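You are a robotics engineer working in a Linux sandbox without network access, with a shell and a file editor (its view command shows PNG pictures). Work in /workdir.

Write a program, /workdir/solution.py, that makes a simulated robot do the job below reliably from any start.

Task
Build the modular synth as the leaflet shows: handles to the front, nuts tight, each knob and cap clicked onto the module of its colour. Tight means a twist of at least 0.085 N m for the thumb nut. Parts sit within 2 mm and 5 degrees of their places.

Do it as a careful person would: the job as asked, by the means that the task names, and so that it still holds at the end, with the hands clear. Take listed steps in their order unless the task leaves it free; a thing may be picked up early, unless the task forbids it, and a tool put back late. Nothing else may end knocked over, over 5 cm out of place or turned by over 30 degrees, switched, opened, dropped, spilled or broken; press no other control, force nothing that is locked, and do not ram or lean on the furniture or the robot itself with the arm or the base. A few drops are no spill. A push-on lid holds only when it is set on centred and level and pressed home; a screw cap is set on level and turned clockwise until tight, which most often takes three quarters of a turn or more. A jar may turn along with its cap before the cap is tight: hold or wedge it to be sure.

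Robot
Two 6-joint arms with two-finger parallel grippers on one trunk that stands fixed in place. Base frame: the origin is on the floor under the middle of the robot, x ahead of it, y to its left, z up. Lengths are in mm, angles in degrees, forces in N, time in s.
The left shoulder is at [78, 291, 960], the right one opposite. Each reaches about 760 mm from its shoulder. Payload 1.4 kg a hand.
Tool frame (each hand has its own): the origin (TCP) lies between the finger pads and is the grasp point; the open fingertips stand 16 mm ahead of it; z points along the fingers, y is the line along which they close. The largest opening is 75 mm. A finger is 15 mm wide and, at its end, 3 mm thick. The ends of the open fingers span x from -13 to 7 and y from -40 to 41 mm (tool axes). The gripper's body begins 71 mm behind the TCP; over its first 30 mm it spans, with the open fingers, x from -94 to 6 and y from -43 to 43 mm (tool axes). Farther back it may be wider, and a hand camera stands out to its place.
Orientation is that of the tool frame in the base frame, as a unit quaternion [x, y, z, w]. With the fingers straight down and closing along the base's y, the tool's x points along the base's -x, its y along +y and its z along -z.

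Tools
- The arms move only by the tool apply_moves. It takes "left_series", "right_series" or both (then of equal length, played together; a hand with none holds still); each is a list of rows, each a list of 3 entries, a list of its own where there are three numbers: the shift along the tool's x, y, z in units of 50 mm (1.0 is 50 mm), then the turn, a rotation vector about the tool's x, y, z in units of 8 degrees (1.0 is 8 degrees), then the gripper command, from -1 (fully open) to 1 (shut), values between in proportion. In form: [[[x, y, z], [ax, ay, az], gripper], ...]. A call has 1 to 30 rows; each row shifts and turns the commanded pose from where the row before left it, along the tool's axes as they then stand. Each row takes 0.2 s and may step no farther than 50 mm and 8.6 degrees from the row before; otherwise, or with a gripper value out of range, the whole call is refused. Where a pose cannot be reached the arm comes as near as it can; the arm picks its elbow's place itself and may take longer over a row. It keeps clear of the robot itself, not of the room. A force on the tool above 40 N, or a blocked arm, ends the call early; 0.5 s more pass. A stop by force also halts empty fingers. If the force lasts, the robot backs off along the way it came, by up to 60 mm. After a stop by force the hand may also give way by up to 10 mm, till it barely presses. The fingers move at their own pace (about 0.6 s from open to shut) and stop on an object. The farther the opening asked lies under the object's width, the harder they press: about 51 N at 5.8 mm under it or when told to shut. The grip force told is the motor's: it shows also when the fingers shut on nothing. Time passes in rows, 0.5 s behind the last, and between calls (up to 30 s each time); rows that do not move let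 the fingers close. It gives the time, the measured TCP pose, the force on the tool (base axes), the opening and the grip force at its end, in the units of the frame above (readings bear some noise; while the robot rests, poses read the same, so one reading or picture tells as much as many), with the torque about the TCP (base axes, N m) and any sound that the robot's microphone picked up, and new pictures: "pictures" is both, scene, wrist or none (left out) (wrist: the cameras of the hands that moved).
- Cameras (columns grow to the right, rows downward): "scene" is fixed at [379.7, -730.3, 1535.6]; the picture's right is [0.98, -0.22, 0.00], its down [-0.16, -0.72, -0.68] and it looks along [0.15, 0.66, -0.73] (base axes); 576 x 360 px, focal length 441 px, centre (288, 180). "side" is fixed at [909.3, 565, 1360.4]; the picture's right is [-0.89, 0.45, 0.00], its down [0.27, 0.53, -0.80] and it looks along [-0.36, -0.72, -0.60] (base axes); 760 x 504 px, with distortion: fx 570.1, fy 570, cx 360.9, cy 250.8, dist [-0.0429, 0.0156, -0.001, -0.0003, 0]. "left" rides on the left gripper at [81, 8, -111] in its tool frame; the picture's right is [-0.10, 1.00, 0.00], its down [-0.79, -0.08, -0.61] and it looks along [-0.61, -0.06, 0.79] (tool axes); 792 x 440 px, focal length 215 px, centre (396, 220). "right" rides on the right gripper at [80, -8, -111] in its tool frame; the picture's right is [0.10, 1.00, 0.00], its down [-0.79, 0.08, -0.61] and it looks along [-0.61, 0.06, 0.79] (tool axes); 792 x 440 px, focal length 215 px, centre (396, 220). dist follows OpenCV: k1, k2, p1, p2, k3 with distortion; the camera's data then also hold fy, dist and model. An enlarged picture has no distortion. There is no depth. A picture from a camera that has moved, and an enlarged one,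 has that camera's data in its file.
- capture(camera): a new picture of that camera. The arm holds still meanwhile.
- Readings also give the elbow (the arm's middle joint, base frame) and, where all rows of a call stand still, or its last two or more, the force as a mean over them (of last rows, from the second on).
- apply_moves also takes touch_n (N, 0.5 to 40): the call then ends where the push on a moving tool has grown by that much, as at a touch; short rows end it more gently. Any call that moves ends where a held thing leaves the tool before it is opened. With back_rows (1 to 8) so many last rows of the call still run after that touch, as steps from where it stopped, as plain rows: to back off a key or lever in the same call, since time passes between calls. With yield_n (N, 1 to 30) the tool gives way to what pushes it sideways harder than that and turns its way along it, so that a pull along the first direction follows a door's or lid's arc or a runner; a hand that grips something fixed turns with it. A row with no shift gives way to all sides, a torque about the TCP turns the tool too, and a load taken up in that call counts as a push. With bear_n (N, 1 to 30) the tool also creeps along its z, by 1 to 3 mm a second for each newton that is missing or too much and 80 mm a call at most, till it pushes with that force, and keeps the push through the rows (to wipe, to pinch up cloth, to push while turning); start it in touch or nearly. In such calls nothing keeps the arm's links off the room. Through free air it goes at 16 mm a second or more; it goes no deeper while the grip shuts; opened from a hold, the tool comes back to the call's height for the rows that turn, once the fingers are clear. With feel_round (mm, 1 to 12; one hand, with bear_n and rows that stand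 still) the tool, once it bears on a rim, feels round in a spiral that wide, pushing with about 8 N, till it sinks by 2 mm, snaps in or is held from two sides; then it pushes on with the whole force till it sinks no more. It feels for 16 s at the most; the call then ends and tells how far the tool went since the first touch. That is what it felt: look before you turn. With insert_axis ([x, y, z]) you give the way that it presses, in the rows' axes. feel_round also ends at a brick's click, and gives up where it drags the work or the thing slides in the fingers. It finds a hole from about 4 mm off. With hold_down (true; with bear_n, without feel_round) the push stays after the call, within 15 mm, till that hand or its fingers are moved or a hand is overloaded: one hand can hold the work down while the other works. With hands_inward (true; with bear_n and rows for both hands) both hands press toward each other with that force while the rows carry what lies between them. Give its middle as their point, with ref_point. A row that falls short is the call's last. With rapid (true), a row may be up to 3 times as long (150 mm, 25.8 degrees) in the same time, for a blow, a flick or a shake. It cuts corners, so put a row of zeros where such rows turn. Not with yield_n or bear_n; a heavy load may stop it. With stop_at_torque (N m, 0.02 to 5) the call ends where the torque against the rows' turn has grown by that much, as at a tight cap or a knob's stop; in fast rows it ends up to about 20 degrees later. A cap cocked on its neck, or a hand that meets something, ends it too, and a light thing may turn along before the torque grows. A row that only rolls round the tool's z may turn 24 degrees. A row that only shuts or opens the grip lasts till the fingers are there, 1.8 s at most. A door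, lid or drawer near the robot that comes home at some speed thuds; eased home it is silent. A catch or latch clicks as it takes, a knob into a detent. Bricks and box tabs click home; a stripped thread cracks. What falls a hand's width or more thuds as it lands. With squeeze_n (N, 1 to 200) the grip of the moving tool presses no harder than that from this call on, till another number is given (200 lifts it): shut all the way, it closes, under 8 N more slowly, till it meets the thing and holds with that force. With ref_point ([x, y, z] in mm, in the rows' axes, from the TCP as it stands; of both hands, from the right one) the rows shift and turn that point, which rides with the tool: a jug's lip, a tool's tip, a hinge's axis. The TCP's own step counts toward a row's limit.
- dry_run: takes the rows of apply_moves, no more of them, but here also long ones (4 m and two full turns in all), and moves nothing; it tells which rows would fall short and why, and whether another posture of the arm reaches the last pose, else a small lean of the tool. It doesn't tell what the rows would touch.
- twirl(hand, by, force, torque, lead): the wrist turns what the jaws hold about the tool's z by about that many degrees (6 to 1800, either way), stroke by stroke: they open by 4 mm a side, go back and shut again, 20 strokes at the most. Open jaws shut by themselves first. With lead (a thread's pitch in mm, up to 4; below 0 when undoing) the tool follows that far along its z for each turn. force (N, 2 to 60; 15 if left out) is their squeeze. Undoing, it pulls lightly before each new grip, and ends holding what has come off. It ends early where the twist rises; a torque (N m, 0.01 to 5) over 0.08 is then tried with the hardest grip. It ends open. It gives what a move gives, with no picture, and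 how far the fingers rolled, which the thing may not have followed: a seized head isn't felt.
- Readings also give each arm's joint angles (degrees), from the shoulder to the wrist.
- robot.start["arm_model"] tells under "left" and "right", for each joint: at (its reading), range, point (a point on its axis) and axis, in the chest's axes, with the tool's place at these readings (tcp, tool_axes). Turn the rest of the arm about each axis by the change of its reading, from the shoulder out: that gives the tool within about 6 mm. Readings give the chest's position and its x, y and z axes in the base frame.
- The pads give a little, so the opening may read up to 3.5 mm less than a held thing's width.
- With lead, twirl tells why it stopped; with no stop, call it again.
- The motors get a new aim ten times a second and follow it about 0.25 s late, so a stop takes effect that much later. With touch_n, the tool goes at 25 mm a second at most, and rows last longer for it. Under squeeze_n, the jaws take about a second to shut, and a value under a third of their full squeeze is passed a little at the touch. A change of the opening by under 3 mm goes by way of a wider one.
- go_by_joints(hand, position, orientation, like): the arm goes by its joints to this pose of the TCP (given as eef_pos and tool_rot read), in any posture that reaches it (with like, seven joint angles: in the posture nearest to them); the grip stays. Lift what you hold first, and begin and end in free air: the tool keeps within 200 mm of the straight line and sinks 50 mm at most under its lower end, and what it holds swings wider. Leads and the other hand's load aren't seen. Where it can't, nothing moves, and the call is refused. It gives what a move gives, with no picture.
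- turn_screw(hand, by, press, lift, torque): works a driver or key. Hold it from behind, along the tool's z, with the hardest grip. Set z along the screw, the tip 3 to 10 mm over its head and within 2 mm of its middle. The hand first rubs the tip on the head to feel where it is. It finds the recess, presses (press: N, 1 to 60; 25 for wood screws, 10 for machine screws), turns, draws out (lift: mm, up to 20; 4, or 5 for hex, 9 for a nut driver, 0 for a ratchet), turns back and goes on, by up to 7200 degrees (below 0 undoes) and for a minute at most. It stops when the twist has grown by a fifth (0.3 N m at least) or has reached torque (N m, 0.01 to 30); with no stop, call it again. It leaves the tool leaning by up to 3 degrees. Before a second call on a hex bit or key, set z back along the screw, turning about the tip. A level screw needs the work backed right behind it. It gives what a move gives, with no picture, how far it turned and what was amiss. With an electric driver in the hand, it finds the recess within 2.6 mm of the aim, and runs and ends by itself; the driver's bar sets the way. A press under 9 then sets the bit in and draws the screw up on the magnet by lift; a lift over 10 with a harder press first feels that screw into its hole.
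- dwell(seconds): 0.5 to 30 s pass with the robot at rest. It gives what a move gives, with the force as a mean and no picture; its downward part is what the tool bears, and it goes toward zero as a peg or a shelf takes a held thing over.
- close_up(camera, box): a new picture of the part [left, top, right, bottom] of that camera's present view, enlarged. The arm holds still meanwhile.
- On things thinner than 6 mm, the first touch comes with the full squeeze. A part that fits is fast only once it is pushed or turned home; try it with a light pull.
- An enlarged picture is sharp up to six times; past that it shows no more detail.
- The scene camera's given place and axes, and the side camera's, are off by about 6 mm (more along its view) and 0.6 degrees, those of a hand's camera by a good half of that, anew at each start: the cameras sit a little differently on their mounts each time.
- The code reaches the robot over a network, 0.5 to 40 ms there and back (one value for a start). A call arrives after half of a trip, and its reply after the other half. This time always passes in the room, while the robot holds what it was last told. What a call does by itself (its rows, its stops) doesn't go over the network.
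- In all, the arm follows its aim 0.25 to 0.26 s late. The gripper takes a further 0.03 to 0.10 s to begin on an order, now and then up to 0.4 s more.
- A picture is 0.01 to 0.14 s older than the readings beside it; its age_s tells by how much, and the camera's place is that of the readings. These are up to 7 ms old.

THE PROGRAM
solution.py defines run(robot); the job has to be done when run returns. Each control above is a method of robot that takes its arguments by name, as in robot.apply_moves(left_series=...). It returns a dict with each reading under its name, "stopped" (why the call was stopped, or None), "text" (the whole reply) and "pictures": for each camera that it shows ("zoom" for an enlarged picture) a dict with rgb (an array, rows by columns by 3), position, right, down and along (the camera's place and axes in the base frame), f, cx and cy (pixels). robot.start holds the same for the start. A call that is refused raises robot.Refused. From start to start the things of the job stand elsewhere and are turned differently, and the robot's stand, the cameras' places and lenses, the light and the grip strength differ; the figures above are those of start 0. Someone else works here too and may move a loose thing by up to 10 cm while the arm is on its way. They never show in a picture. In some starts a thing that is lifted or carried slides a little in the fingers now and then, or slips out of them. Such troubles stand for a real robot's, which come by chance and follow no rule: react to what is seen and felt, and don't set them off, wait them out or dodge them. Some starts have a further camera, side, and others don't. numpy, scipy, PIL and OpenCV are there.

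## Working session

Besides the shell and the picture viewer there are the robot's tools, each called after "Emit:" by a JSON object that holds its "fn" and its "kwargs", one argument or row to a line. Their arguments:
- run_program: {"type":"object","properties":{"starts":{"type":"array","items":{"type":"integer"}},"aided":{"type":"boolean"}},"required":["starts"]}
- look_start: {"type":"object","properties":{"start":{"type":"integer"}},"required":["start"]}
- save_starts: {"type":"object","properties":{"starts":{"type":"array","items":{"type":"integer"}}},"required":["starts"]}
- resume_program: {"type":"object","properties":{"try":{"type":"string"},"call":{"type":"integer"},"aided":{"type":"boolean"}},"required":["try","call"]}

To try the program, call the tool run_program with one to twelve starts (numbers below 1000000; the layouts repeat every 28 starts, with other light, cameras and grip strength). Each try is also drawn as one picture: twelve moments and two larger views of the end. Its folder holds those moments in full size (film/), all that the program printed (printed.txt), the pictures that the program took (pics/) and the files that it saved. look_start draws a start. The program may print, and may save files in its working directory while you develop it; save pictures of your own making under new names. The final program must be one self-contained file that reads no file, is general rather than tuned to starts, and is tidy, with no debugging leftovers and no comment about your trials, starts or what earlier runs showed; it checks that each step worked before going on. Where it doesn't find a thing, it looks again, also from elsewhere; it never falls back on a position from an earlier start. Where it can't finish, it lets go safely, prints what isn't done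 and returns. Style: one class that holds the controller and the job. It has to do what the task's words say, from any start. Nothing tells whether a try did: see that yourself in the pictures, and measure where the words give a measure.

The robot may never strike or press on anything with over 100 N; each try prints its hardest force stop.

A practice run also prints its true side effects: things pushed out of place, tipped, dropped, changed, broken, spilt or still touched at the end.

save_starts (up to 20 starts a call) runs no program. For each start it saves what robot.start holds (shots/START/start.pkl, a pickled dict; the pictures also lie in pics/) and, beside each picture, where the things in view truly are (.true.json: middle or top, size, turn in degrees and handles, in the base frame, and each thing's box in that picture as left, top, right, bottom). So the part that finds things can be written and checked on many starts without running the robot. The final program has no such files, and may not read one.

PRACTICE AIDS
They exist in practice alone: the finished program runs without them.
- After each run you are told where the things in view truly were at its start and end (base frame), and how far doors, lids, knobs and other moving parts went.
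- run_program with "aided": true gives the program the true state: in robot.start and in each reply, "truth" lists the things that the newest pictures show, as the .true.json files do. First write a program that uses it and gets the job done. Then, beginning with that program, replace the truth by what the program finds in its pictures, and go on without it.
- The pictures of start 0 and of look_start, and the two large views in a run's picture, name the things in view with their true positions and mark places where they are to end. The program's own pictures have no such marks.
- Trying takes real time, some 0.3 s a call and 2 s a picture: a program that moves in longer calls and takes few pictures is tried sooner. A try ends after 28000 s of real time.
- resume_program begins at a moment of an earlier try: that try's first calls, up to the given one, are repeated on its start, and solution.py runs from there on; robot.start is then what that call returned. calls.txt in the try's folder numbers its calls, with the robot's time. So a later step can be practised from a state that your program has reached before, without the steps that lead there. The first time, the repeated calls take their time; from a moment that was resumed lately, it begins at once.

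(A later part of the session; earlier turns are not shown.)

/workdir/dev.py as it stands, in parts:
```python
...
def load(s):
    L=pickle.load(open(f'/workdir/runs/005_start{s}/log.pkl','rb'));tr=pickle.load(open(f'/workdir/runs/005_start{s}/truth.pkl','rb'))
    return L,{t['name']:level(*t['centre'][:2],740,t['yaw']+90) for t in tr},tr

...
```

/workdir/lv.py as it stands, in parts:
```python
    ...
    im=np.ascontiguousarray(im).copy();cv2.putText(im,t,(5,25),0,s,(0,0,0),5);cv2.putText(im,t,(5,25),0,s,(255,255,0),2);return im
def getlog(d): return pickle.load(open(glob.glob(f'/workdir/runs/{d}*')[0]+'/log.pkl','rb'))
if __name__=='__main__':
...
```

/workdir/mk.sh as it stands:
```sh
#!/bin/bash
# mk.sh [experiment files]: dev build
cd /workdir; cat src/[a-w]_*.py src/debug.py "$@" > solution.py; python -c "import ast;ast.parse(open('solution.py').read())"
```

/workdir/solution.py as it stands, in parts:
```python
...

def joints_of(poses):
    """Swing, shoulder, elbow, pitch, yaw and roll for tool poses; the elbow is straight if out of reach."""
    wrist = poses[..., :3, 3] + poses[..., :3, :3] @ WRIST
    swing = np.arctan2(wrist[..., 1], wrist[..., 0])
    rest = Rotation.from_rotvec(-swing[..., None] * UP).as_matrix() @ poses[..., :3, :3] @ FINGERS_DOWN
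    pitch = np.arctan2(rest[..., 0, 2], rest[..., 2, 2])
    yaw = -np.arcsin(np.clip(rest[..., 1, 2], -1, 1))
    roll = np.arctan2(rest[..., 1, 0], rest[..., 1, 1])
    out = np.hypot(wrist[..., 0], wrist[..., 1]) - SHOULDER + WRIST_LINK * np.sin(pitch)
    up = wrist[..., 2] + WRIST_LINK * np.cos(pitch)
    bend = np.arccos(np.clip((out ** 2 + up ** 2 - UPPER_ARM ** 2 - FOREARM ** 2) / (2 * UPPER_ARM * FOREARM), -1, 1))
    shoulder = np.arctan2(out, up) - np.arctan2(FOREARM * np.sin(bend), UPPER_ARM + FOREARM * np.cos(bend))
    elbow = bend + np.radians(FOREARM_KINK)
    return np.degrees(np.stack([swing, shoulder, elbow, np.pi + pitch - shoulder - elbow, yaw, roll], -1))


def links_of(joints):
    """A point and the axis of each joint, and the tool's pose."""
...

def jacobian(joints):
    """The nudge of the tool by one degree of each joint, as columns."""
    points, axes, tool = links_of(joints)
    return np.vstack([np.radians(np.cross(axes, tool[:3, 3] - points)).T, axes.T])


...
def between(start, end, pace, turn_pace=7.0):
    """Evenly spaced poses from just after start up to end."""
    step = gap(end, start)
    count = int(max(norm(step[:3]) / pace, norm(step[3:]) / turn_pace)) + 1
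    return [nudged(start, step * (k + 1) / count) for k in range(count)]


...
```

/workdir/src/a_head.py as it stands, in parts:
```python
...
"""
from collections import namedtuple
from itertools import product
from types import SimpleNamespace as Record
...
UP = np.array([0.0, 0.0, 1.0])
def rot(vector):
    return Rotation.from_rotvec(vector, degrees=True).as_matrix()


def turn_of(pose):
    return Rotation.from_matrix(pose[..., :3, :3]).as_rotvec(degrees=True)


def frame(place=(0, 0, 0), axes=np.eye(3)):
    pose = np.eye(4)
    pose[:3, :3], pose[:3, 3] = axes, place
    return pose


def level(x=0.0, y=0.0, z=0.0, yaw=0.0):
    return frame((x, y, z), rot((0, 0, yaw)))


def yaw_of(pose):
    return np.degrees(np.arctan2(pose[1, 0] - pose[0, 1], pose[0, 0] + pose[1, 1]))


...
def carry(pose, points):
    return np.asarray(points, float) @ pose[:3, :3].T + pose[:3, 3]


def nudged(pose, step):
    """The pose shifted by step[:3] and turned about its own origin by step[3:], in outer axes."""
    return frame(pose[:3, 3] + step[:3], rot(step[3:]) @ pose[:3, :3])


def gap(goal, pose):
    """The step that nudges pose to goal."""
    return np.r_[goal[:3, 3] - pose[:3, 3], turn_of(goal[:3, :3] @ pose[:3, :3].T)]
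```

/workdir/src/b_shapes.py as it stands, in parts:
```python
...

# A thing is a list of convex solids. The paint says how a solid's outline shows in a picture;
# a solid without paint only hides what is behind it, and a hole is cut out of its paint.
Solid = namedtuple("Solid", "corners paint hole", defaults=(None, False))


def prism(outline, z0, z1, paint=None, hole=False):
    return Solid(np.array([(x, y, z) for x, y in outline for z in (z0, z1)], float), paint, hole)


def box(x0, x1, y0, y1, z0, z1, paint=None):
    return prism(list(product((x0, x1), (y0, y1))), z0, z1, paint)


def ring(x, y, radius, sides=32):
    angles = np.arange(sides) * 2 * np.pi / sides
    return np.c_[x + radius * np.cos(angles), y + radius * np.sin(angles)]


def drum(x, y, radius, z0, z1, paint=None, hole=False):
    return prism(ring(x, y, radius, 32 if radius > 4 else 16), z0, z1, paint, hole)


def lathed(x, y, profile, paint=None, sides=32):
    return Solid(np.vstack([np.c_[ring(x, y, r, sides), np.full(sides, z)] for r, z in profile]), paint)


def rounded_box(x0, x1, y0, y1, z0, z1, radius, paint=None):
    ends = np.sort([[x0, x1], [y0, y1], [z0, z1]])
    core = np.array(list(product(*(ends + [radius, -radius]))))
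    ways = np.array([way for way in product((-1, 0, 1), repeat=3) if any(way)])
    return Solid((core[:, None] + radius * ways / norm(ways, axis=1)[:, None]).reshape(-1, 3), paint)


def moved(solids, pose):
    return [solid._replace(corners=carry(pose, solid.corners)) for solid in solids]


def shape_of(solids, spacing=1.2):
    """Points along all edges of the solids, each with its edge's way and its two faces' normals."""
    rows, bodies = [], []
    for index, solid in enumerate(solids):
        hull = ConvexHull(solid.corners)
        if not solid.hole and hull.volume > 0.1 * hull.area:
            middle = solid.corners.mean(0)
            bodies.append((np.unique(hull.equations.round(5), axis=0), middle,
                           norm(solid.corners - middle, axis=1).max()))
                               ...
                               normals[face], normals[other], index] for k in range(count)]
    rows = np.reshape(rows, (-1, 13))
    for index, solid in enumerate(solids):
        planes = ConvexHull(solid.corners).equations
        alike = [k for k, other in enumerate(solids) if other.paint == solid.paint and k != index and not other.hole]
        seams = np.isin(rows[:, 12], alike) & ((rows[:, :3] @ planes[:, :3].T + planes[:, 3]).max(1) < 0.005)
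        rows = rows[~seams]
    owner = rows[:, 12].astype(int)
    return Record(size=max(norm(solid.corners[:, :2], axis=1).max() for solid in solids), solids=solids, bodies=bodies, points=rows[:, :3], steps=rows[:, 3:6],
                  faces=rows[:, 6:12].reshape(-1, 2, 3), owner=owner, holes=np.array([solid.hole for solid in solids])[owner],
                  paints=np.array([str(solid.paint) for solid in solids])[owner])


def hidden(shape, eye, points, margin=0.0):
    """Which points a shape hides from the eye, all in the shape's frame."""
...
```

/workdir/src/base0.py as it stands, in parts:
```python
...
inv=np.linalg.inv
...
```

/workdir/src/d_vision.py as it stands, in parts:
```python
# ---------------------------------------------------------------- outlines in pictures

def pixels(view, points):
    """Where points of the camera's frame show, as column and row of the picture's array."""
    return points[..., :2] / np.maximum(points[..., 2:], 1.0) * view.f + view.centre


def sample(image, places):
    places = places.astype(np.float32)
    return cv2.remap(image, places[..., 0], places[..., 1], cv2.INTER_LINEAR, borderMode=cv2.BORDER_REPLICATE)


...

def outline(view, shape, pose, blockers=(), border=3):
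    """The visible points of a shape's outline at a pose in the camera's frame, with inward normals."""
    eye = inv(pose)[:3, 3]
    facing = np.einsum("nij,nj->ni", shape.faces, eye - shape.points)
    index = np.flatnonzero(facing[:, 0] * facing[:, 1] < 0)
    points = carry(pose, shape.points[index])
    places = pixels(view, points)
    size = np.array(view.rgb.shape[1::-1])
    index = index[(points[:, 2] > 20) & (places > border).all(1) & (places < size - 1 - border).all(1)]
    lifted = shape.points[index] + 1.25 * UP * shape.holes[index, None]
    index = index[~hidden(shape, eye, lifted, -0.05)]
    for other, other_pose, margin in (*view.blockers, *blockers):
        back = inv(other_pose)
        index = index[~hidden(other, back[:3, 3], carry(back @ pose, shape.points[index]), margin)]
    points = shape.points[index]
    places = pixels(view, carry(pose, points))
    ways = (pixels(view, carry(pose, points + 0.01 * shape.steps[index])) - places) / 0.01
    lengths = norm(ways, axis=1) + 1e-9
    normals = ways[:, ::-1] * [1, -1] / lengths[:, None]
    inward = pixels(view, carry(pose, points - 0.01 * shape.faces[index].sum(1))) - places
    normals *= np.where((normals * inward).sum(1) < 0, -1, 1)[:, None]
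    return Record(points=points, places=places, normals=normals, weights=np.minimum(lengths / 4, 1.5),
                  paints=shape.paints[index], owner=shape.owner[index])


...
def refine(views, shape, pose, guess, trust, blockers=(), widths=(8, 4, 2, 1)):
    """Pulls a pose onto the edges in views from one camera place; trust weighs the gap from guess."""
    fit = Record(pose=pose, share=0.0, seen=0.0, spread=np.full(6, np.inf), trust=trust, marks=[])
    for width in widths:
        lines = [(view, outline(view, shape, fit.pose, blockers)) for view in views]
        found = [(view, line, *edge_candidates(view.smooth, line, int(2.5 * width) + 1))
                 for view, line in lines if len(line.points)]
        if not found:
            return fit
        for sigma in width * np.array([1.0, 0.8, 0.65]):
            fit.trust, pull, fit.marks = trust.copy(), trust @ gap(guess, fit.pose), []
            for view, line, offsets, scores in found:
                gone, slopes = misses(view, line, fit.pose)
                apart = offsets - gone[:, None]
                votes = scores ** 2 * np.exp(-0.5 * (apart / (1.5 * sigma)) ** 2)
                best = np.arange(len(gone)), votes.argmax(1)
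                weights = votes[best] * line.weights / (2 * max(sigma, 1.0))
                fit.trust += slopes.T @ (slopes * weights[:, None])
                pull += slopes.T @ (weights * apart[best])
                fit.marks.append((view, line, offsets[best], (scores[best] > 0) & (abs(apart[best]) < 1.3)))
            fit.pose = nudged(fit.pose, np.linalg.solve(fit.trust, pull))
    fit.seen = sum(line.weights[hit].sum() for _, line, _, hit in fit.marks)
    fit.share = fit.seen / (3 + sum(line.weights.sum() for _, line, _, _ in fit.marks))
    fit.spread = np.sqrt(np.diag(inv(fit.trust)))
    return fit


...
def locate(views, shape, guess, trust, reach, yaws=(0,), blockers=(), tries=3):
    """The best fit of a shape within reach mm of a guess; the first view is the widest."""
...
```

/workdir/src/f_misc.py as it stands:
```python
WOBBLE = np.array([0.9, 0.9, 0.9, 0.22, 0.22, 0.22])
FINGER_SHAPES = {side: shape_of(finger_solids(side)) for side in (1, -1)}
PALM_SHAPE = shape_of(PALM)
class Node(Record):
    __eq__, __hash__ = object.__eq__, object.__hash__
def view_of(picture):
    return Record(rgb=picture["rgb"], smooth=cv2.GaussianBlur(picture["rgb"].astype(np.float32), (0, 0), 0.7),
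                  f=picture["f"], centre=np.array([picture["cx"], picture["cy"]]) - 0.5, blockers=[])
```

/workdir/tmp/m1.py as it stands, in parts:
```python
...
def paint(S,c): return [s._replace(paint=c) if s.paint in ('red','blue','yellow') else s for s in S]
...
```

```bash
cd /workdir && cp -r src src_old && rm src/x_*.py src/base0.py src/f_misc.py && python - <<'EOF'
import re
p='src/a_head.py';s=open(p).read()
s=s.replace("from collections import namedtuple\nfrom itertools import product","from itertools import combinations, product")
s=s.replace('''def yaw_of(pose):''','''def up(pose, height):
    return level(z=height) @ pose


def yaw_of(pose):''')
s=s.replace('''    return np.asarray(points, float) @ pose[:3, :3].T + pose[:3, 3]
''','''    """Points of a pose's frame in the outer frame, for one pose or many."""
    return np.asarray(points, float) @ pose[..., :3, :3].swapaxes(-1, -2) + pose[..., None, :3, 3]
''')
s+='''def between(start, end, pace):
    """Evenly spaced poses from just after start up to end."""
    step = gap(end, start)
    count = int(max(norm(step[:3]) / pace, norm(step[3:]) / 7.6)) + 1
    return [nudged(start, step * (k + 1) / count) for k in range(count)]


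def both(axes):
    """Takes both halves of a nudge from the given axes to the outer ones."""
    return np.kron(np.eye(2), axes)


def turning(points, axes, place):
    """The nudges at a place by one degree about each of the axes through the points, as columns."""
    return np.vstack([np.radians(np.cross(axes, place - points)).T, axes.T])


'''
open(p,'w').write(s)
p='src/b_shapes.py';s=open(p).read()
s=s.replace('''# A thing is a list of convex solids. The paint says how a solid's outline shows in a picture;
# a solid without paint only hides what is behind it, and a hole is cut out of its paint.
Solid = namedtuple("Solid", "corners paint hole", defaults=(None, False))
''','''def convex(corners, paint=None, hole=False):
    """A solid. The paint says how its outline shows; without paint it only hides what is behind it."""
    return Record(corners=np.array(corners, float), paint=paint, hole=hole)
''')
s=s.replace("Solid(np.array([(x, y, z) for x, y in outline for z in (z0, z1)], float), paint, hole)","convex([(x, y, z) for x, y in rim for z in (z0, z1)], paint, hole)").replace("def prism(outline,","def prism(rim,").replace("Solid(","convex(")
s=s.replace("solid._replace(corners=carry(pose, solid.corners))","convex(carry(pose, solid.corners), solid.paint, solid.hole)")
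s=s.replace('''    return Record(size=max(norm(solid.corners[:, :2], axis=1).max() for solid in solids), solids=solids, bodies=bodies, points=rows[:, :3], steps=rows[:, 3:6],
                  faces=rows[:, 6:12].reshape(-1, 2, 3), owner=owner, holes=np.array([solid.hole for solid in solids])[owner],
''','''    corners = np.vstack([solid.corners for solid in solids])
    return Record(solids=solids, bodies=bodies, corners=corners[ConvexHull(corners).vertices],
                  size=norm(corners[:, :2], axis=1).max(), points=rows[:, :3], steps=rows[:, 3:6],
                  faces=rows[:, 6:12].reshape(-1, 2, 3), owner=owner,
                  holes=np.array([solid.hole for solid in solids])[owner],
''')
s=s.replace('''def shape_of(''','''def cloud_of(solids, count=6):
    """Points spread through solids of few corners."""
    return np.unique(np.vstack([np.linspace(a, b, count) for solid in solids
                                for a, b in combinations(solid.corners, 2)]), axis=0)


def shape_of(''')
open(p,'w').write(s)
p='src/d_vision.py';s=open(p).read()
s=s.replace('''def pixels(view''','''def view_of(picture):
    return Record(rgb=picture["rgb"], smooth=cv2.GaussianBlur(picture["rgb"].astype(np.float32), (0, 0), 0.7),
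                  f=picture["f"], centre=np.array([picture["cx"], picture["cy"]]) - 0.5,
                  size=np.array(picture["rgb"].shape[1::-1]))


def pixels(view''',1)
s=s.replace('''def sample(image''','''def in_view(view, points, border=3):
    places = pixels(view, points)
    return (points[..., 2] > 20) & (places > border).all(-1) & (places < view.size - 1 - border).all(-1)


def unblocked(points, blockers):
    """Which points of the camera's frame lie behind none of the blockers, each (shape, pose, margin)."""
    free = np.ones(len(points), bool)
    for shape, pose, margin in blockers:
        free[free] = ~hidden(shape, inv(pose)[:3, 3], carry(inv(pose), points[free]), margin)
    return free


def sample(image''',1)
s=s.replace('''def outline(view, shape, pose, blockers=(), border=3):''','''def outline(view, shape, pose, blockers):''')
s=s.replace('''    points = carry(pose, shape.points[index])
    places = pixels(view, points)
    size = np.array(view.rgb.shape[1::-1])
    index = index[(points[:, 2] > 20) & (places > border).all(1) & (places < size - 1 - border).all(1)]
''','''    index = index[in_view(view, carry(pose, shape.points[index]))]
''')
s=s.replace('''    for other, other_pose, margin in (*view.blockers, *blockers):
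        back = inv(other_pose)
        index = index[~hidden(other, back[:3, 3], carry(back @ pose, shape.points[index]), margin)]
''','''    index = index[unblocked(carry(pose, shape.points[index]), blockers)]
''')
s=s.replace("spread=np.full(6, np.inf), ","").replace("    fit.spread = np.sqrt(np.diag(inv(fit.trust)))\n","")
open(p,'w').write(s)
EOF
cat > src/c_models.py <<'EOF'
# ---------------------------------------------------------------- the kit
# A thing's frame lies in the middle of its underside, with x to the synth's rear and y to its left.

RAIL_TOP, PANEL_TOP, PANEL = 52.0, 26.6, 1.6
SLOTS = dict(red=76.5, blue=25.5, yellow=-25.5, white=-76.5)
KNOB_COLOURS = ("red", "blue", "yellow")
SHAFTS, LEVERS = ((26, 0), (-12, 0)), ((24, 11), (-8, -11))
LETTERING = np.array([(-72.5, y, z) for y in np.arange(37, 89, 0.7) for z in range(24, 33)])


def case_solids():
    solids = [box(-70, 70, -102.7, 102.7, 6.98, 7, "blue"), box(-70, 70, -104, 104, 4, 6.3),
              box(-71.7, -71.68, -104, 104, 0.7, 51.8, "any")]
    for s, stud in ((-1, 6.15), (1, 9.4)):
        profile = [(1.8, RAIL_TOP + 0.2), (1.8, RAIL_TOP + stud - 1), (1, RAIL_TOP + stud)]
        solids += [box(s * 54.93, s * 67.9, -102.6, 102.6, RAIL_TOP, RAIL_TOP + 0.02, "light"),
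                   box(s * 55.4, s * 68, -103, 103, 44, 51.6), box(s * 68, s * 71.3, -103, 103, 4, 51.3),
                   rounded_box(-74.1, 74.1, s * 102.8, s * 114.6, 0.1, 54.65, 2, "any"),
                   drum(0, s * 80.2, 4.92, 10.8, 10.82, "any"), drum(0, s * 80.2, 2, 11, 17.4)]
        solids += [lathed(s * 61.25, y, profile, "any" if s < 0 else None, 16) for y in SLOTS.values()]
    return solids


def board_solids():
    solids = [box(-20, 20, -90, 90, 0.6, 1.6, "green"), box(-14, 14, -11, 11, 1.6, 13.6)]
    for s in (-1, 1):
        solids += [drum(0, s * 80, 2.8, 1.58, 1.6, "green", hole=True)]
        solids += [box(-4.4, 4.4, s * y, s * (y + 23.7), 2, 8.9, "dark") for y in (18.15, 46.1)]
    return solids + [box(-13.9, 13.9, y - 0.9, y + 0.9, 14.4, 14.42, "light") for y in range(-10, 11, 5)]


def module_solids(colour):
    solids = [box(-66.25, 66.25, -24.9, 24.9, -1.2, 0, colour), box(-51, 51, -22, 22, -PANEL_TOP, -2),
              rounded_box(-53, -41, -7, 7, 0, 20, 1.2, "any")]
    for s in (-1, 1):
        solids += [drum(s * 61.25, 0, 2.7, -1.2, 0, colour, hole=True), drum(-36, s * 16, 4, 0, 1.9),
                   drum(-36, s * 16, 4, 2, 2.02, "any"), drum(-36, s * 16, 1.75, 2.05, 2.07, "dark")]
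    if colour in KNOB_COLOURS:
        solids += [lathed(x, y, [(3, 2.1), (3, 12.1), (2.1, 13.1)], "any") for x, y in SHAFTS]
    else:
        for x, y in LEVERS:
            solids += [box(-19.9, 35.9, y - 1, y + 1, 0.2, 0.22, "dark"),
                       rounded_box(x - 5, x + 5, y - 3, y + 3, 0, 2, 0.4, "dark"),
                       box(x - 2.35, x + 2.35, y - 0.75, y + 0.75, 2.1, 10.8, "any")]
    return moved(solids, level(z=PANEL_TOP))


def knob_solids(colour):
    return [lathed(0, 0, [(9.58, 0), (9.55, 15), (9.3, 15.6), (8.6, 15.95)], colour),
            drum(0, 0, 6.5, 16.03, 16.05, "any")]


def nut_solids():
    return [drum(0, 0, 7.53, 3, 13.9, "any"), drum(0, 0, 7.53, 13.98, 14, "white"),
            drum(0, 0, 2.3, 14.03, 14.05, "dark"), drum(0, 0, 4.5, 0, 3)]


def cap_solids():
    return [rounded_box(-9.9, 9.9, -6.45, 6.45, 0, 13.7, 1.25, "any"),
            box(-0.67, 0.67, -5.4, 5.4, 13.76, 13.78, "dark")]


def tool_at(place, heading=0.0, lean=0.0):
    """A tool pose with the fingers down, leaning so that they point out along the heading."""
    return frame(place, rot((0, 0, heading)) @ rot((0, 180 - lean, 0)))


PAD = np.array([1.0, 0.0, 8.0])  # where the fingertips hold a thing, in the tool's frame
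LEANS = range(-8, 49, 4)


def kind_of(solids, tint, face, holds, symmetry=1, entry=0.0):
    """A kind of thing.

    Seen from above it has a face (length, breadth, height) of a tint. A hold is (place, heading, width).
    It looks the same at so many turns as its symmetry says, and meets its seat at the entry height.
    """
    shape = shape_of(solids, 1.2 if face[0] > 30 else 0.5)
    low, high = shape.corners.min(0), shape.corners.max(0)
    grips = [Record(pose=tool_at(place, heading, lean) @ frame(-PAD), width=width)
             for place, heading, width in holds for lean in LEANS]
    return Record(shape=shape, tint=tint, face=face, small=face[0] < 30, grips=grips, entry=entry,
                  cloud=np.array(list(product(*(np.linspace(a, b, int(2 + (b - a) / 15)) for a, b in zip(low, high))))),
                  spins=np.array([level(yaw=-360 * k / symmetry) for k in range(symmetry)]))


CASE_HOLDS = [hold for s, end in product((-1, 1), repeat=2) for hold in (
    ((31 * end, 108.7 * s, 45), 90 + 90 * end, 12), ((63.4 * s, 48 * end, 45), -90 * end, 17))]
HANDLE_HOLDS = [((-47, 0, PANEL_TOP + 13), 90 * k, 12 if k % 2 else 14) for k in range(4)]
KINDS = {
    "board": kind_of(board_solids(), "green", (40, 180, 2), [((0, 0, 16), 0, 22), ((0, 0, 13), 90, 28)], 2, 6.6),
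    **{f"{colour} module": kind_of(module_solids(colour), colour, (132, 50, PANEL_TOP), HANDLE_HOLDS, 1, 9.4)
       for colour in SLOTS},
    "case": kind_of(case_solids(), "dark", (110, 205, RAIL_TOP), CASE_HOLDS),
    **{f"{colour} knob": kind_of(knob_solids(colour), colour, (19, 19, 16), [((0, 0, 11.5), 0, 19)], 24, 10.5)
       for colour in KNOB_COLOURS},
    "cap": kind_of(cap_solids(), "white", (20, 13, 14), [((0, 0, 11), 0, 13), ((0, 0, 11), 90, 20)], 2, 8.8),
    "nut": kind_of(nut_solids(), "metal", (15, 15, 14), [((0, 0, 11.5), 0, 15)], 24, 7.8),
}

# The leaflet's steps: the kind of part, what it goes on, and its seat there.
LEAFLET = [
    ("board", "case", level(z=10.8)),
    *((f"{colour} module", "case", level(0, y, RAIL_TOP + PANEL - PANEL_TOP)) for colour, y in SLOTS.items()),
    *(("nut", "case", level(61.25, SLOTS[colour], RAIL_TOP + PANEL)) for colour in ("red", "white", "blue", "yellow")),
    *((f"{colour} knob", f"{colour} module", level(x, y, PANEL_TOP + 2)) for colour in KNOB_COLOURS for x, y in SHAFTS),
    *(("cap", "white module", level(x, y, PANEL_TOP + 2)) for x, y in LEVERS),
]


EOF
cat > src/e_arm.py <<'EOF'
# ---------------------------------------------------------------- the arm and the hand

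SIDE = dict(left=1, right=-1)
ARM_FOOT = np.array([60.0, 300.0, 0.0])
SHOULDER, UPPER_ARM, FOREARM, FOREARM_KINK, WRIST_LINK = 20.0, 264.0, 252.24, 13.76, 74.0
WRIST = np.array([-44.0, 0.0, -166.3])
FINGERS_DOWN = rot((0, 180, 0))
LOWEST_JOINTS = np.array([-140, -80, 24, -80, -75, -112])
HIGHEST_JOINTS = np.array([140, 112, 165, 83, 75, 112])
STIFFNESS = np.array([7.9, 8.4, 7.0, 0.26, 0.26, 0.17])  # N m for each degree that a joint trails its aim
PLAY = np.array([0.12, 0, 0, 0, 0.05, 0.03])  # between a motor and its link
DEAD_BAND = np.array([0.07, 0.3, 0.27, 0.7, 0.5, 0.6]) + PLAY  # by which friction keeps a link behind its aim
WOBBLE = np.array([0.9, 0.9, 0.9, 0.22, 0.22, 0.22])  # the tool's error that no joint offset explains
TOUCH = 4.5  # the least upward force that friction doesn't explain

FINGER = np.array([[6.9, 0, 13.7], [7.2, 2.75, 14.3], [-1, 1.8, 16], [-3.3, 0, 13.7],
                   [9.3, 0.25, -6.7], [7.5, 7.65, -13.7], [-14.6, 3.1, -8.2], [-11.9, 0, 5.1],
                   [5.5, 1.3, -45.1], [7.5, 20.65, -44.8], [-40, 6, -45], [-43.6, 0, -41.8],
                   [6, 2, -72], [6, 30, -72], [-80, 30, -72], [-80, 2, -72]])
FINGERS = {side: shape_of([convex(FINGER[k:k + 8] * [1, side, 1], "dark" if k < 8 else None) for k in (0, 4, 8)])
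           for side in (1, -1)}
PALM = shape_of([box(-94, 7, -45, 45, -105, -70), box(-82, -6, -38, 38, -270, -105)])
CAMERA_HOUSING = box(66, 98, -26, 26, -135, -100)
SPARE = 18  # by how much the fingers open wider than what they are to take


def finger_solids(opening):
    return [solid for side, finger in FINGERS.items() for solid in moved(finger.solids, level(y=side * opening / 2))]


def hand_cloud(opening):
    return cloud_of([*finger_solids(opening), *PALM.solids, CAMERA_HOUSING], 5)


EOF
python - <<'EOF'
s=open('/workdir/src_old/e_arm.py').read()
a=s.index('def joints_of');b=s.index('def jacobian')
open('/workdir/src/e_arm.py','a').write(s[a:b]+'''def lead_to_press(joints):
    """How far the motors' aims must lead the joints for each newton that the tool is to press down with."""
    points, axes, tool = links_of(joints)
    return np.cross(axes, tool[:3, 3] - points) @ -UP / 1000 / STIFFNESS


''')
EOF
cat > src/f_maps.py <<'EOF'
# ---------------------------------------------------------------- maps of the table

CELL = 2.0
CORNER = np.array([100.0, -640.0])
GRID = np.stack(np.meshgrid(CORNER[0] + CELL * np.arange(390), CORNER[1] + CELL * np.arange(640), 0.0,
                            indexing="ij"), -1)[:, :, 0]
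LAYERS = (0, 15, 30, 50, 75, 110, 160)
TRUNK = np.where(GRID[..., 0] < 170, 250.0, 0.0).astype(np.float32)  # the room that the robot itself takes


def disc(radius):
    steps = CELL * np.arange(-int(radius / CELL), int(radius / CELL) + 1)
    return (np.hypot(steps, steps[:, None]) <= radius).astype(np.uint8)


def grown(chart, radius):
    return cv2.dilate(chart.astype(np.float32), disc(radius)).astype(chart.dtype)


def without_specks(chart, radius):
    return cv2.morphologyEx(chart.astype(np.float32), cv2.MORPH_OPEN, disc(radius)).astype(chart.dtype)


def footprint(points):
    """The cells under the convex hull of some points."""
    hull = cv2.convexHull(np.round((points[:, 1::-1] - CORNER[::-1]) / CELL * 16).astype(np.int32))
    return cv2.fillConvexPoly(np.zeros(GRID.shape[:2], np.uint8), hull, 1, shift=4) > 0


def chart_at(chart, points):
    cells = np.clip(np.rint((points[..., :2] - CORNER) / CELL), 0, np.array(chart.shape) - 1).astype(np.int32)
    return chart[cells[..., 0], cells[..., 1]]


def headroom(terrain, poses, cloud):
    """For each pose, the least height of a cloud of points over a chart of heights."""
    parts = (carry(part, cloud) for part in np.array_split(poses, len(poses) // 200 + 1))
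    return np.concatenate([(points[..., 2] - chart_at(terrain, points)).min(-1) for points in parts])


def tinted(shades, tint):
    """Where shades, the logarithms of colours less those of the table's wood, show a tint."""
    red, green, blue = np.moveaxis(shades, -1, 0)
    redness, yellowness = red - green, green - blue
    return {"wood": (abs(redness) < 0.11) & (abs(yellowness + 0.06) < 0.2) & (abs(green + 0.25) < 0.6),
            "red": (redness > 0.35) & (red > -0.9),
            "yellow": (yellowness > 0.3) & (redness < 0.15),
            "blue": (yellowness < -0.6) & (redness < -0.35),
            "green": (redness < -0.5) & (yellowness > -0.3),
            "white": (blue > 0.5) & (red > -0.05) & (redness > -0.4),
            "metal": (abs(redness + 0.15) < 0.25) & (abs(yellowness + 0.25) < 0.37),
            "dark": (red < -0.85) & (abs(redness + 0.25) < 0.25)}[tint]


def peaks_of(chart, least, count):
    """The rows and columns of the highest points of a chart that stand apart."""
    chart, peaks = chart.copy(), []
    while chart.max() > least and len(peaks) < count:
        peaks.append(np.unravel_index(chart.argmax(), chart.shape))
        chart[norm(GRID - GRID[peaks[-1]], axis=2) < 22] = least
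    return peaks


def patches_in(mask, length, breadth):
    """Poses on the table at which a mask is likely to hold a rectangle of this size."""
    reach = int(np.hypot(length, breadth) / 2 / CELL) + 8
    offsets = CELL * np.stack(np.mgrid[-reach:reach + 1, -reach:reach + 1], -1)
    yaws, scores = range(-90, 90, 5), []
    for yaw in yaws:
        beyond = (abs(offsets @ level(yaw=yaw)[:2, :2]) - [length / 2, breadth / 2]).max(-1)
        core, rim = beyond < 0, abs(beyond - 7) < 5
        scores.append(cv2.filter2D(mask.astype(np.float32), -1, core / core.sum() - rim / rim.sum()))
    turns = np.argmax(scores, 0)
    return [level(*GRID[peak], yaws[turns[peak]]) for peak in peaks_of(np.max(scores, 0), 0.4, 3)]


def spots_in(shades, free):
    """Places where something of a small part's size stands out from a view from above."""
    around = cv2.medianBlur(np.clip(128 + 50 * shades, 0, 255).astype(np.uint8), 27) / 50 - 128 / 50
    red, green, blue = np.moveaxis(shades - around, -1, 0)
    contrast = np.sqrt(green ** 2 + 9 * (red - green) ** 2 + 9 * (green - blue) ** 2)
    contrast = without_specks(cv2.GaussianBlur(np.minimum(contrast, 0.8), (0, 0), 0.7), 5)
    blobs = cv2.GaussianBlur(contrast, (0, 0), 2) - cv2.GaussianBlur(contrast, (0, 0), 8)
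    return [GRID[peak] for peak in peaks_of(blobs * free, 0.12, 25)]


EOF
cat > src/g_core.py <<'EOF'
# ---------------------------------------------------------------- the job

# Tool poses of the left arm as x, y, z, heading and lean; the right arm mirrors them.
PARKED = (230, 360, 1000, 0, 15)
LOOKOUTS = [(450, 190, 975, -10, 15), (420, 230, 950, -60, 5), (460, 200, 940, 45, 15),
            (500, 350, 920, 10, 25), (350, 250, 930, 0, 10), (450, 70, 910, -30, 20)]

SLIDE = np.array([1, 1, 0, 0, 0, 0.6])  # how a thing on the table may move unseen
SLIP = np.array([1, 1, 1, 1.5, 1.5, 1])  # and one in the fingers or on its seat
ANYWHERE = np.array([100, 100, 0.2, 0.1, 0.1, 20])
REGRIP = 5.0  # the cost of setting a part down on its way, on the scale of strain()


class SynthBuilder:
    """The controller and the job. A step that goes wrong raises RuntimeError and is then tried anew."""

    def __init__(self, robot):
        self.robot, self.reading, self.heard = robot, robot.start, ""
        self.nodes, self.spread = [], np.zeros((0, 0))
        self.table = self.add("table", None, level(z=robot.start["chest position"][2] - 220), [0, 0, 30, 0, 0, 0])
        self.arms = [self.new_arm(hand) for hand in SIDE]
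        self.kit = [self.add(name, None, np.eye(4), ANYWHERE) for name in ["case", *(step[0] for step in LEAFLET)]]
        self.case = self.kit[0]
        self.steps = [Record(name=name, host=self.named(host)[0], seat=seat, part=None, done=False)
                      for name, host, seat in LEAFLET]
        self.seen_free = np.zeros((len(LAYERS), *TRUNK.shape), bool)
        self.bare, self.clutter, self.lane = TRUNK < 0, 0 * TRUNK, TRUNK < 0
        self.chance = np.random.default_rng(0)

    # ------------------------------------------------------------ what is where
    # Arms, cameras and things form a tree of poses, and one Kalman filter holds the doubt about them all.
    # A thing's parent is the table, a tool or what it is mounted on; one that isn't found has none.

    def add(self, name, parent, local, doubt):
        kind = KINDS.get(name)
        node = Record(slot=slice(len(self.spread), len(self.spread) + 6), name=name, kind=kind, shape=kind and kind.shape)
        self.spread = np.pad(self.spread, (0, 6))
        self.nodes.append(node)
        self.attach(node, parent, local, doubt)
        return node

    def attach(self, node, parent, local, doubt):
        node.parent, node.local = parent, local
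        self.spread[node.slot] = self.spread[:, node.slot] = 0
        self.loosen(node, doubt)

    def hand_over(self, thing, parent, doubt):
        self.attach(thing, parent, inv(self.where(parent)) @ self.where(thing), doubt)

    def loosen(self, node, doubt):
        """Adds doubt, given along and about the parent's axes."""
        axes = both(node.local[:3, :3].T)
        self.spread[node.slot, node.slot] += axes * np.square(doubt) @ axes.T

    def new_arm(self, hand):
        picture = self.reading["pictures"][hand]
        axes = Rotation.from_matrix(np.c_[picture["right"], picture["down"], picture["along"]]).as_matrix()
        arm = Record(hand=hand, side=SIDE[hand], lens=view_of(picture), opening=75.0, held=None, parked=False)
        arm.foot = frame(self.reading["chest position"] + ARM_FOOT * [1, arm.side, 1])
        arm.aim = arm.angles = joints_of(inv(arm.foot) @ self.read_pose(arm))
        arm.base = self.add("base", None, arm.foot, [12, 12, 12, 0.5, 0.8, 0.5])
        arm.joints = self.add("joints", arm.base, np.eye(4), [0.6, 0.6, 0.6, 2.5, 2.5, 2])
        arm.joints.offsets, arm.joints.arm = np.zeros(6), arm
        arm.tool = self.add("tool", arm.joints, np.eye(4), WOBBLE)
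        arm.camera = self.add("camera", arm.tool, inv(self.read_pose(arm)) @ frame(picture["position"], axes),
                              [3, 3, 4, 0.35, 0.35, 0.35])
        return arm

    def read_pose(self, arm):
        axes = Rotation.from_quat(self.reading[arm.hand + "_tool_rot"]).as_matrix()
        return frame(self.reading[arm.hand + "_eef_pos"], axes)

    def named(self, name):
        return [thing for thing in self.kit if thing.name == name]

    def known(self, but=None):
        return [thing for thing in self.kit if thing.parent and thing is not but]

    def where(self, node):
        local = links_of(node.arm.angles + node.offsets)[2] if node.name == "joints" else node.local
        return self.where(node.parent) @ local if node.parent else local

    def slopes(self, node, place):
        """How each unknown nudges a place that rides on the node."""
        slopes = np.zeros((6, len(self.spread)))
        while node:
            if node.name == "joints":
                base = self.where(node.parent)
                points, axes, _ = links_of(node.arm.angles + node.offsets)
                slopes[:, node.slot] = turning(carry(base, points), axes @ base[:3, :3].T, place)
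            else:
                pose = self.where(node)
                slopes[:, node.slot] = np.c_[both(pose[:3, :3])[:, :3], turning(pose[:3, 3], pose[:3, :3].T, place)]
            node = node.parent
        return slopes

    def correct(self, steps):
        for node in self.nodes:
            step = steps[node.slot]
            if node.name == "joints":
                node.offsets = node.offsets + step
            else:
                node.local = node.local @ frame(step[:3], rot(step[3:]))

    def seen_from(self, arm, thing):
        return inv(self.where(arm.camera)) @ self.where(thing)

    def expect(self, arm, thing):
        """The thing's pose in the camera's frame, how the unknowns change it, and its covariance."""
        guess, place = self.seen_from(arm, thing), self.where(thing)[:3, 3]
        slopes = both(self.where(arm.camera)[:3, :3].T) @ (self.slopes(thing, place) - self.slopes(arm.camera, place))
        sight = np.r_[0.0015 * guess[:3, 3], 0, 0, 0]
        return guess, slopes, slopes @ self.spread @ slopes.T + np.outer(sight, sight) + 0.06 ** 2 * np.eye(6)

    def believe(self, arm, thing, fit):
        """Corrects all poses so that the camera sees the thing as it was fitted."""
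        guess, slopes, spread = self.expect(arm, thing)
        gain = self.spread @ slopes.T @ inv(spread)
        noise = (np.eye(6) - slopes @ gain) @ gap(fit.pose, guess)
        for _ in range(3):
            surprise = gap(fit.pose, self.seen_from(arm, thing)) - noise
            self.correct(gain @ np.linalg.pinv(slopes @ gain, 0.02) @ surprise)
        self.spread -= gain @ (spread - inv(fit.trust)) @ gain.T
        self.spread = (self.spread + self.spread.T) / 2

    # ------------------------------------------------------------ measuring

    def close_up(self, arm, points, margin):
        """A close-up that frames points of the camera's frame, with a margin in mm."""
        points = (points[:, None] + margin * np.array([[1, 1, 0], [-1, -1, 0]])).reshape(-1, 3)
        places = np.clip(pixels(arm.lens, points), 0, arm.lens.size)
        half = arm.lens.size / 2 / np.clip((arm.lens.size / (np.ptp(places, axis=0) + 1)).min(), 1.01, 6)
        middle = np.clip((places.min(0) + places.max(0)) / 2, half, arm.lens.size - half)
        reply = self.robot.close_up(camera=arm.hand, box=np.r_[middle - half, middle + half].tolist())
        return view_of(reply["pictures"]["zoom"])

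    def views_of(self, arm, thing, pose, margin):
        """A close-up of the whole thing at a pose in the camera's frame, and of its halves if that is coarse."""
        points = outline(arm.lens, thing.shape, pose, self.blockers(arm, thing)).points
        if len(points) < 8:
            points = thing.shape.points
        views = [self.close_up(arm, carry(pose, points), margin)]
        if views[0].f < 2.5 * arm.lens.f and margin < 12:
            length = points[:, np.ptp(points, axis=0).argmax()]
            half = length > (length.min() + length.max()) / 2
            views += [self.close_up(arm, carry(pose, part), 3) for part in (points[half], points[~half])]
        return views

    def hand_blockers(self, arm, margin):
        tool, half = self.seen_from(arm, arm.tool), self.width(arm) / 2
        return [(PALM, tool, margin)] + [(FINGERS[side], tool @ level(y=side * half), margin) for side in FINGERS]

    def blockers(self, arm, thing):
        """What may hide parts of a thing from an arm's camera."""
        place = self.where(thing)[:3, 3]
        others = [(other.shape, self.seen_from(arm, other), -0.3) for other in self.known(but=thing)
                  if norm(self.where(other)[:3, 3] - place) < 60 + other.shape.size + thing.shape.size]
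        return others if thing is arm.tool else self.hand_blockers(arm, 0.8) + others

    def match(self, arm, thing, views=None, most=(60, 30)):
        """Fits the thing's outline to pictures, near where it is expected; most limits the shift and the turn."""
        guess, _, spread = self.expect(arm, thing)
        reach = min(2 + 3 * np.sqrt(np.diag(spread)[:2].max()), most[0])
        turn = min(2 * np.sqrt(guess[:3, 2] @ spread[3:, 3:] @ guess[:3, 2]), most[1]) * (thing.shape.size > 10)
        stride = 200 / max(thing.shape.size, 15)
        yaws = stride * np.arange(-round(turn / stride), round(turn / stride) + 1)
        blockers = self.blockers(arm, thing)
        shown = views or self.views_of(arm, thing, guess, reach + 1)
        fit = locate(shown, thing.shape, guess, inv(spread), reach, yaws, blockers)
        if reach > 11 and not views and fit.share > 0.3 and shown[0].f < 5 * arm.lens.f:
            shown = self.views_of(arm, thing, fit.pose, 6)
            fit = refine(shown, thing.shape, fit.pose, guess, inv(spread), blockers, (8, 5, 3, 1.5, 1))
        step = gap(fit.pose, guess)
        fit.good = fit.share > 0.55 and fit.seen > 30 and step @ inv(spread) @ step < 6 ** 2
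        return fit

    def measure(self, arm, thing, views=None):
        fit = self.match(arm, thing, views)
        if fit.good:
            self.believe(arm, thing, fit)
        return fit.good

    def track(self, arm, thing):
        """Measures a thing that may have moved a little since it was last seen."""
        for doubt in (0.4, 2, 6):
            if thing.parent is arm.tool:
                self.loosen(thing, doubt * SLIP)
            else:
                self.loosen(thing if thing.parent is self.table else self.case, doubt * SLIDE)
                self.loosen(arm.tool, min(doubt / 2, 2) * WOBBLE)
            if self.measure(arm, thing):
                return
        raise RuntimeError(f"the {thing.name} is not seen where it was expected")

    def find_fingers(self, arm):
        """Learns where the camera sits on the hand, from the fingers at three openings."""
        found = 0
        for opening in (70, 40, 14):
            self.jaws(arm, opening)
            arm.tool.shape = shape_of(finger_solids(self.width(arm)), 0.6)
            view = self.close_up(arm, carry(self.seen_from(arm, arm.tool), [[0, 0, -5]]), 6)
            found += self.measure(arm, arm.tool, [view])
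        return found > 0

    # ------------------------------------------------------------ moving

    def take(self, reply):
        """Follows the readings; the farther an arm has moved, the less is known of its wobble."""
        self.reading = reply
        self.heard += str(reply.get("heard", ""))
        for arm in self.arms:
            angles = joints_of(inv(arm.foot) @ self.read_pose(arm))
            angles = np.clip(arm.angles, angles - PLAY, angles + PLAY)
            kept = 0.85 * np.exp(-norm(angles - arm.angles) / 40)
            arm.angles, arm.tool.local = angles, nudged(np.eye(4), kept * gap(arm.tool.local, np.eye(4)))
            self.spread[arm.tool.slot] *= kept
            self.spread[:, arm.tool.slot] *= kept
            self.loosen(arm.tool, WOBBLE * np.sqrt(1 - kept ** 2))

    def width(self, arm):
        return self.reading[arm.hand + "_grip_width"]

    def push(self, arm):
        return self.reading[arm.hand + "_contact_force"][2]

    def angles_for(self, arm, poses):
        return joints_of(inv(self.where(arm.base)) @ poses) - arm.joints.offsets

    def pose_at(self, arm, angles):
        return self.where(arm.base) @ links_of(angles + arm.joints.offsets)[2]

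    def send(self, arm, aims, rest=0, **options):
        """Plays rows that take the motors through aims, given as joint angles, and then rows of rest."""
        path = [arm.aim]
        for aim in aims:
            step = gap(links_of(aim)[2], links_of(path[-1])[2])
            path += list(np.linspace(path[-1], aim, int(max(norm(step[:3]) / 45, norm(step[3:]) / 8.2)) + 2)[1:])
        path += path[-1:] * rest
        for first in range(0, len(path) - 1, 30):
            part = path[first:first + 31]
            steps = [inv(links_of(a)[2]) @ links_of(b)[2] for a, b in zip(part, part[1:])]
            rows = [[(step[:3, 3] / 50).tolist(), (turn_of(step) / 8).tolist(), 1 - arm.opening / 37.5] for step in steps]
            self.take(self.robot.apply_moves(**{arm.hand + "_series": rows}, **options))
            arm.aim = arm.angles if self.reading["stopped"] else part[-1]
            if self.reading["stopped"]:
                raise RuntimeError(f"the {arm.hand} arm was stopped: {self.reading['stopped']}")

    def move(self, arm, route, pace, rest=1, lead=1.0):
        """Takes the tool along a route at so many mm a row; each joint's aim leads it by its dead band."""
        stops = [self.where(arm.tool), *route]
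        poses = np.array([pose for a, b in zip(stops, stops[1:]) for pose in between(a, b, pace)])
        path = np.clip(self.angles_for(arm, poses @ inv(arm.tool.local)), LOWEST_JOINTS - 3, HIGHEST_JOINTS + 3)
        ahead, aims = np.clip(arm.aim - arm.angles, -DEAD_BAND, DEAD_BAND), []
        for angles, step in zip(path, np.diff([arm.angles, *path], axis=0)):
            ahead = ahead + lead * np.minimum(abs(step) / (0.6 * DEAD_BAND), 1) * (np.sign(step) * DEAD_BAND - ahead)
            aims.append(angles + ahead)
        self.send(arm, aims, rest)
        if self.push(arm) < TOUCH:  # the motors' true aims drift, but in free air they lie within the dead bands
            likely = np.clip(arm.aim, arm.angles - DEAD_BAND, arm.angles + DEAD_BAND)
            arm.aim = arm.aim + 0.4 * np.clip(likely - arm.aim, -1, 1)

    def jaws(self, arm, opening, squeeze=200):
        arm.opening = min(opening, 75)
        self.send(arm, [], rest=1, squeeze_n=squeeze)

    def rise(self, arm, height, pace=5):
        self.move(arm, [up(self.where(arm.tool), height)], pace)

    def travel(self, arm, goal):
        """Takes the tool up, across and down to a goal, with the other arm out of the way."""
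        for other in self.arms:
            if other is not arm:
                self.park(other)
        arm.parked = False
        self.cross(arm, goal)

    def cross(self, arm, goal):
        ends = self.where(arm.tool), goal
        terrain = grown(np.maximum(self.terrain(but=arm.held), self.clutter), 12)
        cloud = hand_cloud(max(arm.opening, self.width(arm)))
        if arm.held:
            cloud = np.vstack([cloud, carry(arm.held.local, arm.held.kind.cloud)])
        for height in self.table.local[2, 3] + np.arange(50, 250, 15):
            first, last = (np.clip(self.angles_for(arm, up(end, max(0, height - end[2, 3]))), LOWEST_JOINTS, HIGHEST_JOINTS)
                           for end in ends)
            count = 2 * int(norm((last - first) * [1, 1, 1, 0.5, 0.5, 0.5]) / 3.5) + 3
            path = np.array([self.pose_at(arm, angles) for angles in np.linspace(first, last, count)])
            if headroom(terrain, path, cloud).min() > 12:
                break
        self.move(arm, [path[0], *path[::2], path[-1], goal], pace=35)

    def station(self, arm, x, y, z, heading, lean):
        return tool_at((x, y * arm.side, z), heading * arm.side, lean)

    def park(self, arm):
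        if not arm.parked:
            self.cross(arm, self.station(arm, *PARKED))
            arm.parked = True

EOF
cat > src/h_survey.py <<'EOF'
    # ------------------------------------------------------------ finding the things

    def survey(self):
        """Finds the loose things anew, from as many lookouts as that takes, and charts the free room."""
        for thing in self.known(but=self.case):
            if thing.parent is self.table:
                thing.parent = None
        self.seen_free[:] = False
        for first in range(0, len(LOOKOUTS), 2):
            for arm in sorted(self.arms, key=lambda arm: arm.parked):
                for lookout in LOOKOUTS[first:first + 2]:
                    arm.opening = 3
                    self.travel(arm, self.station(arm, *lookout))
                    self.look_around(arm)
            if len(self.known()) == len(self.kit):
                break
        self.chart_room()

    def look_around(self, arm):
        view = view_of(self.robot.capture(camera=arm.hand)["pictures"][arm.hand])
        rays = np.dstack([(np.dstack(np.meshgrid(*map(np.arange, view.size))) - view.centre) / view.f,
                          np.ones(view.size[::-1])])
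        view.open = unblocked(400 * rays.reshape(-1, 3), self.hand_blockers(arm, 2)).reshape(rays.shape[:2])
        shades, seen = self.from_above(arm, view, 0)
        red, green, blue = np.moveaxis(shades, -1, 0)
        wood = np.median(shades[seen & (abs(GRID[..., 0] - 520) < 110) & (red > green + 0.1) & (green > blue + 0.1)], 0)

        for thing in sorted(self.known(), key=lambda thing: norm(self.seen_from(arm, thing)[:3, 3])):
            if not thing.kind.small and self.in_sight(arm, thing):
                self.loosen(thing, SLIDE * (thing is self.case))
                self.measure(arm, thing)
        for name, kind in KINDS.items():
            if not kind.small and not self.named(name)[0].parent:
                shades, seen = self.from_above(arm, view, kind.face[2])
                for pose in patches_in(seen & tinted(shades - wood, kind.tint), *kind.face[:2]):
                    if self.recognise_large(arm, self.named(name)[0], pose):
                        break

        for layer, height in enumerate(LAYERS):
            shades, seen = self.from_above(arm, view, height)
            self.seen_free[layer] |= seen & tinted(shades - wood, "wood")
        shades, seen = self.from_above(arm, view, 9)
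        on_wood = cv2.blur((seen & tinted(shades - wood, "wood")).astype(np.float32), (31, 31)) > 0.45
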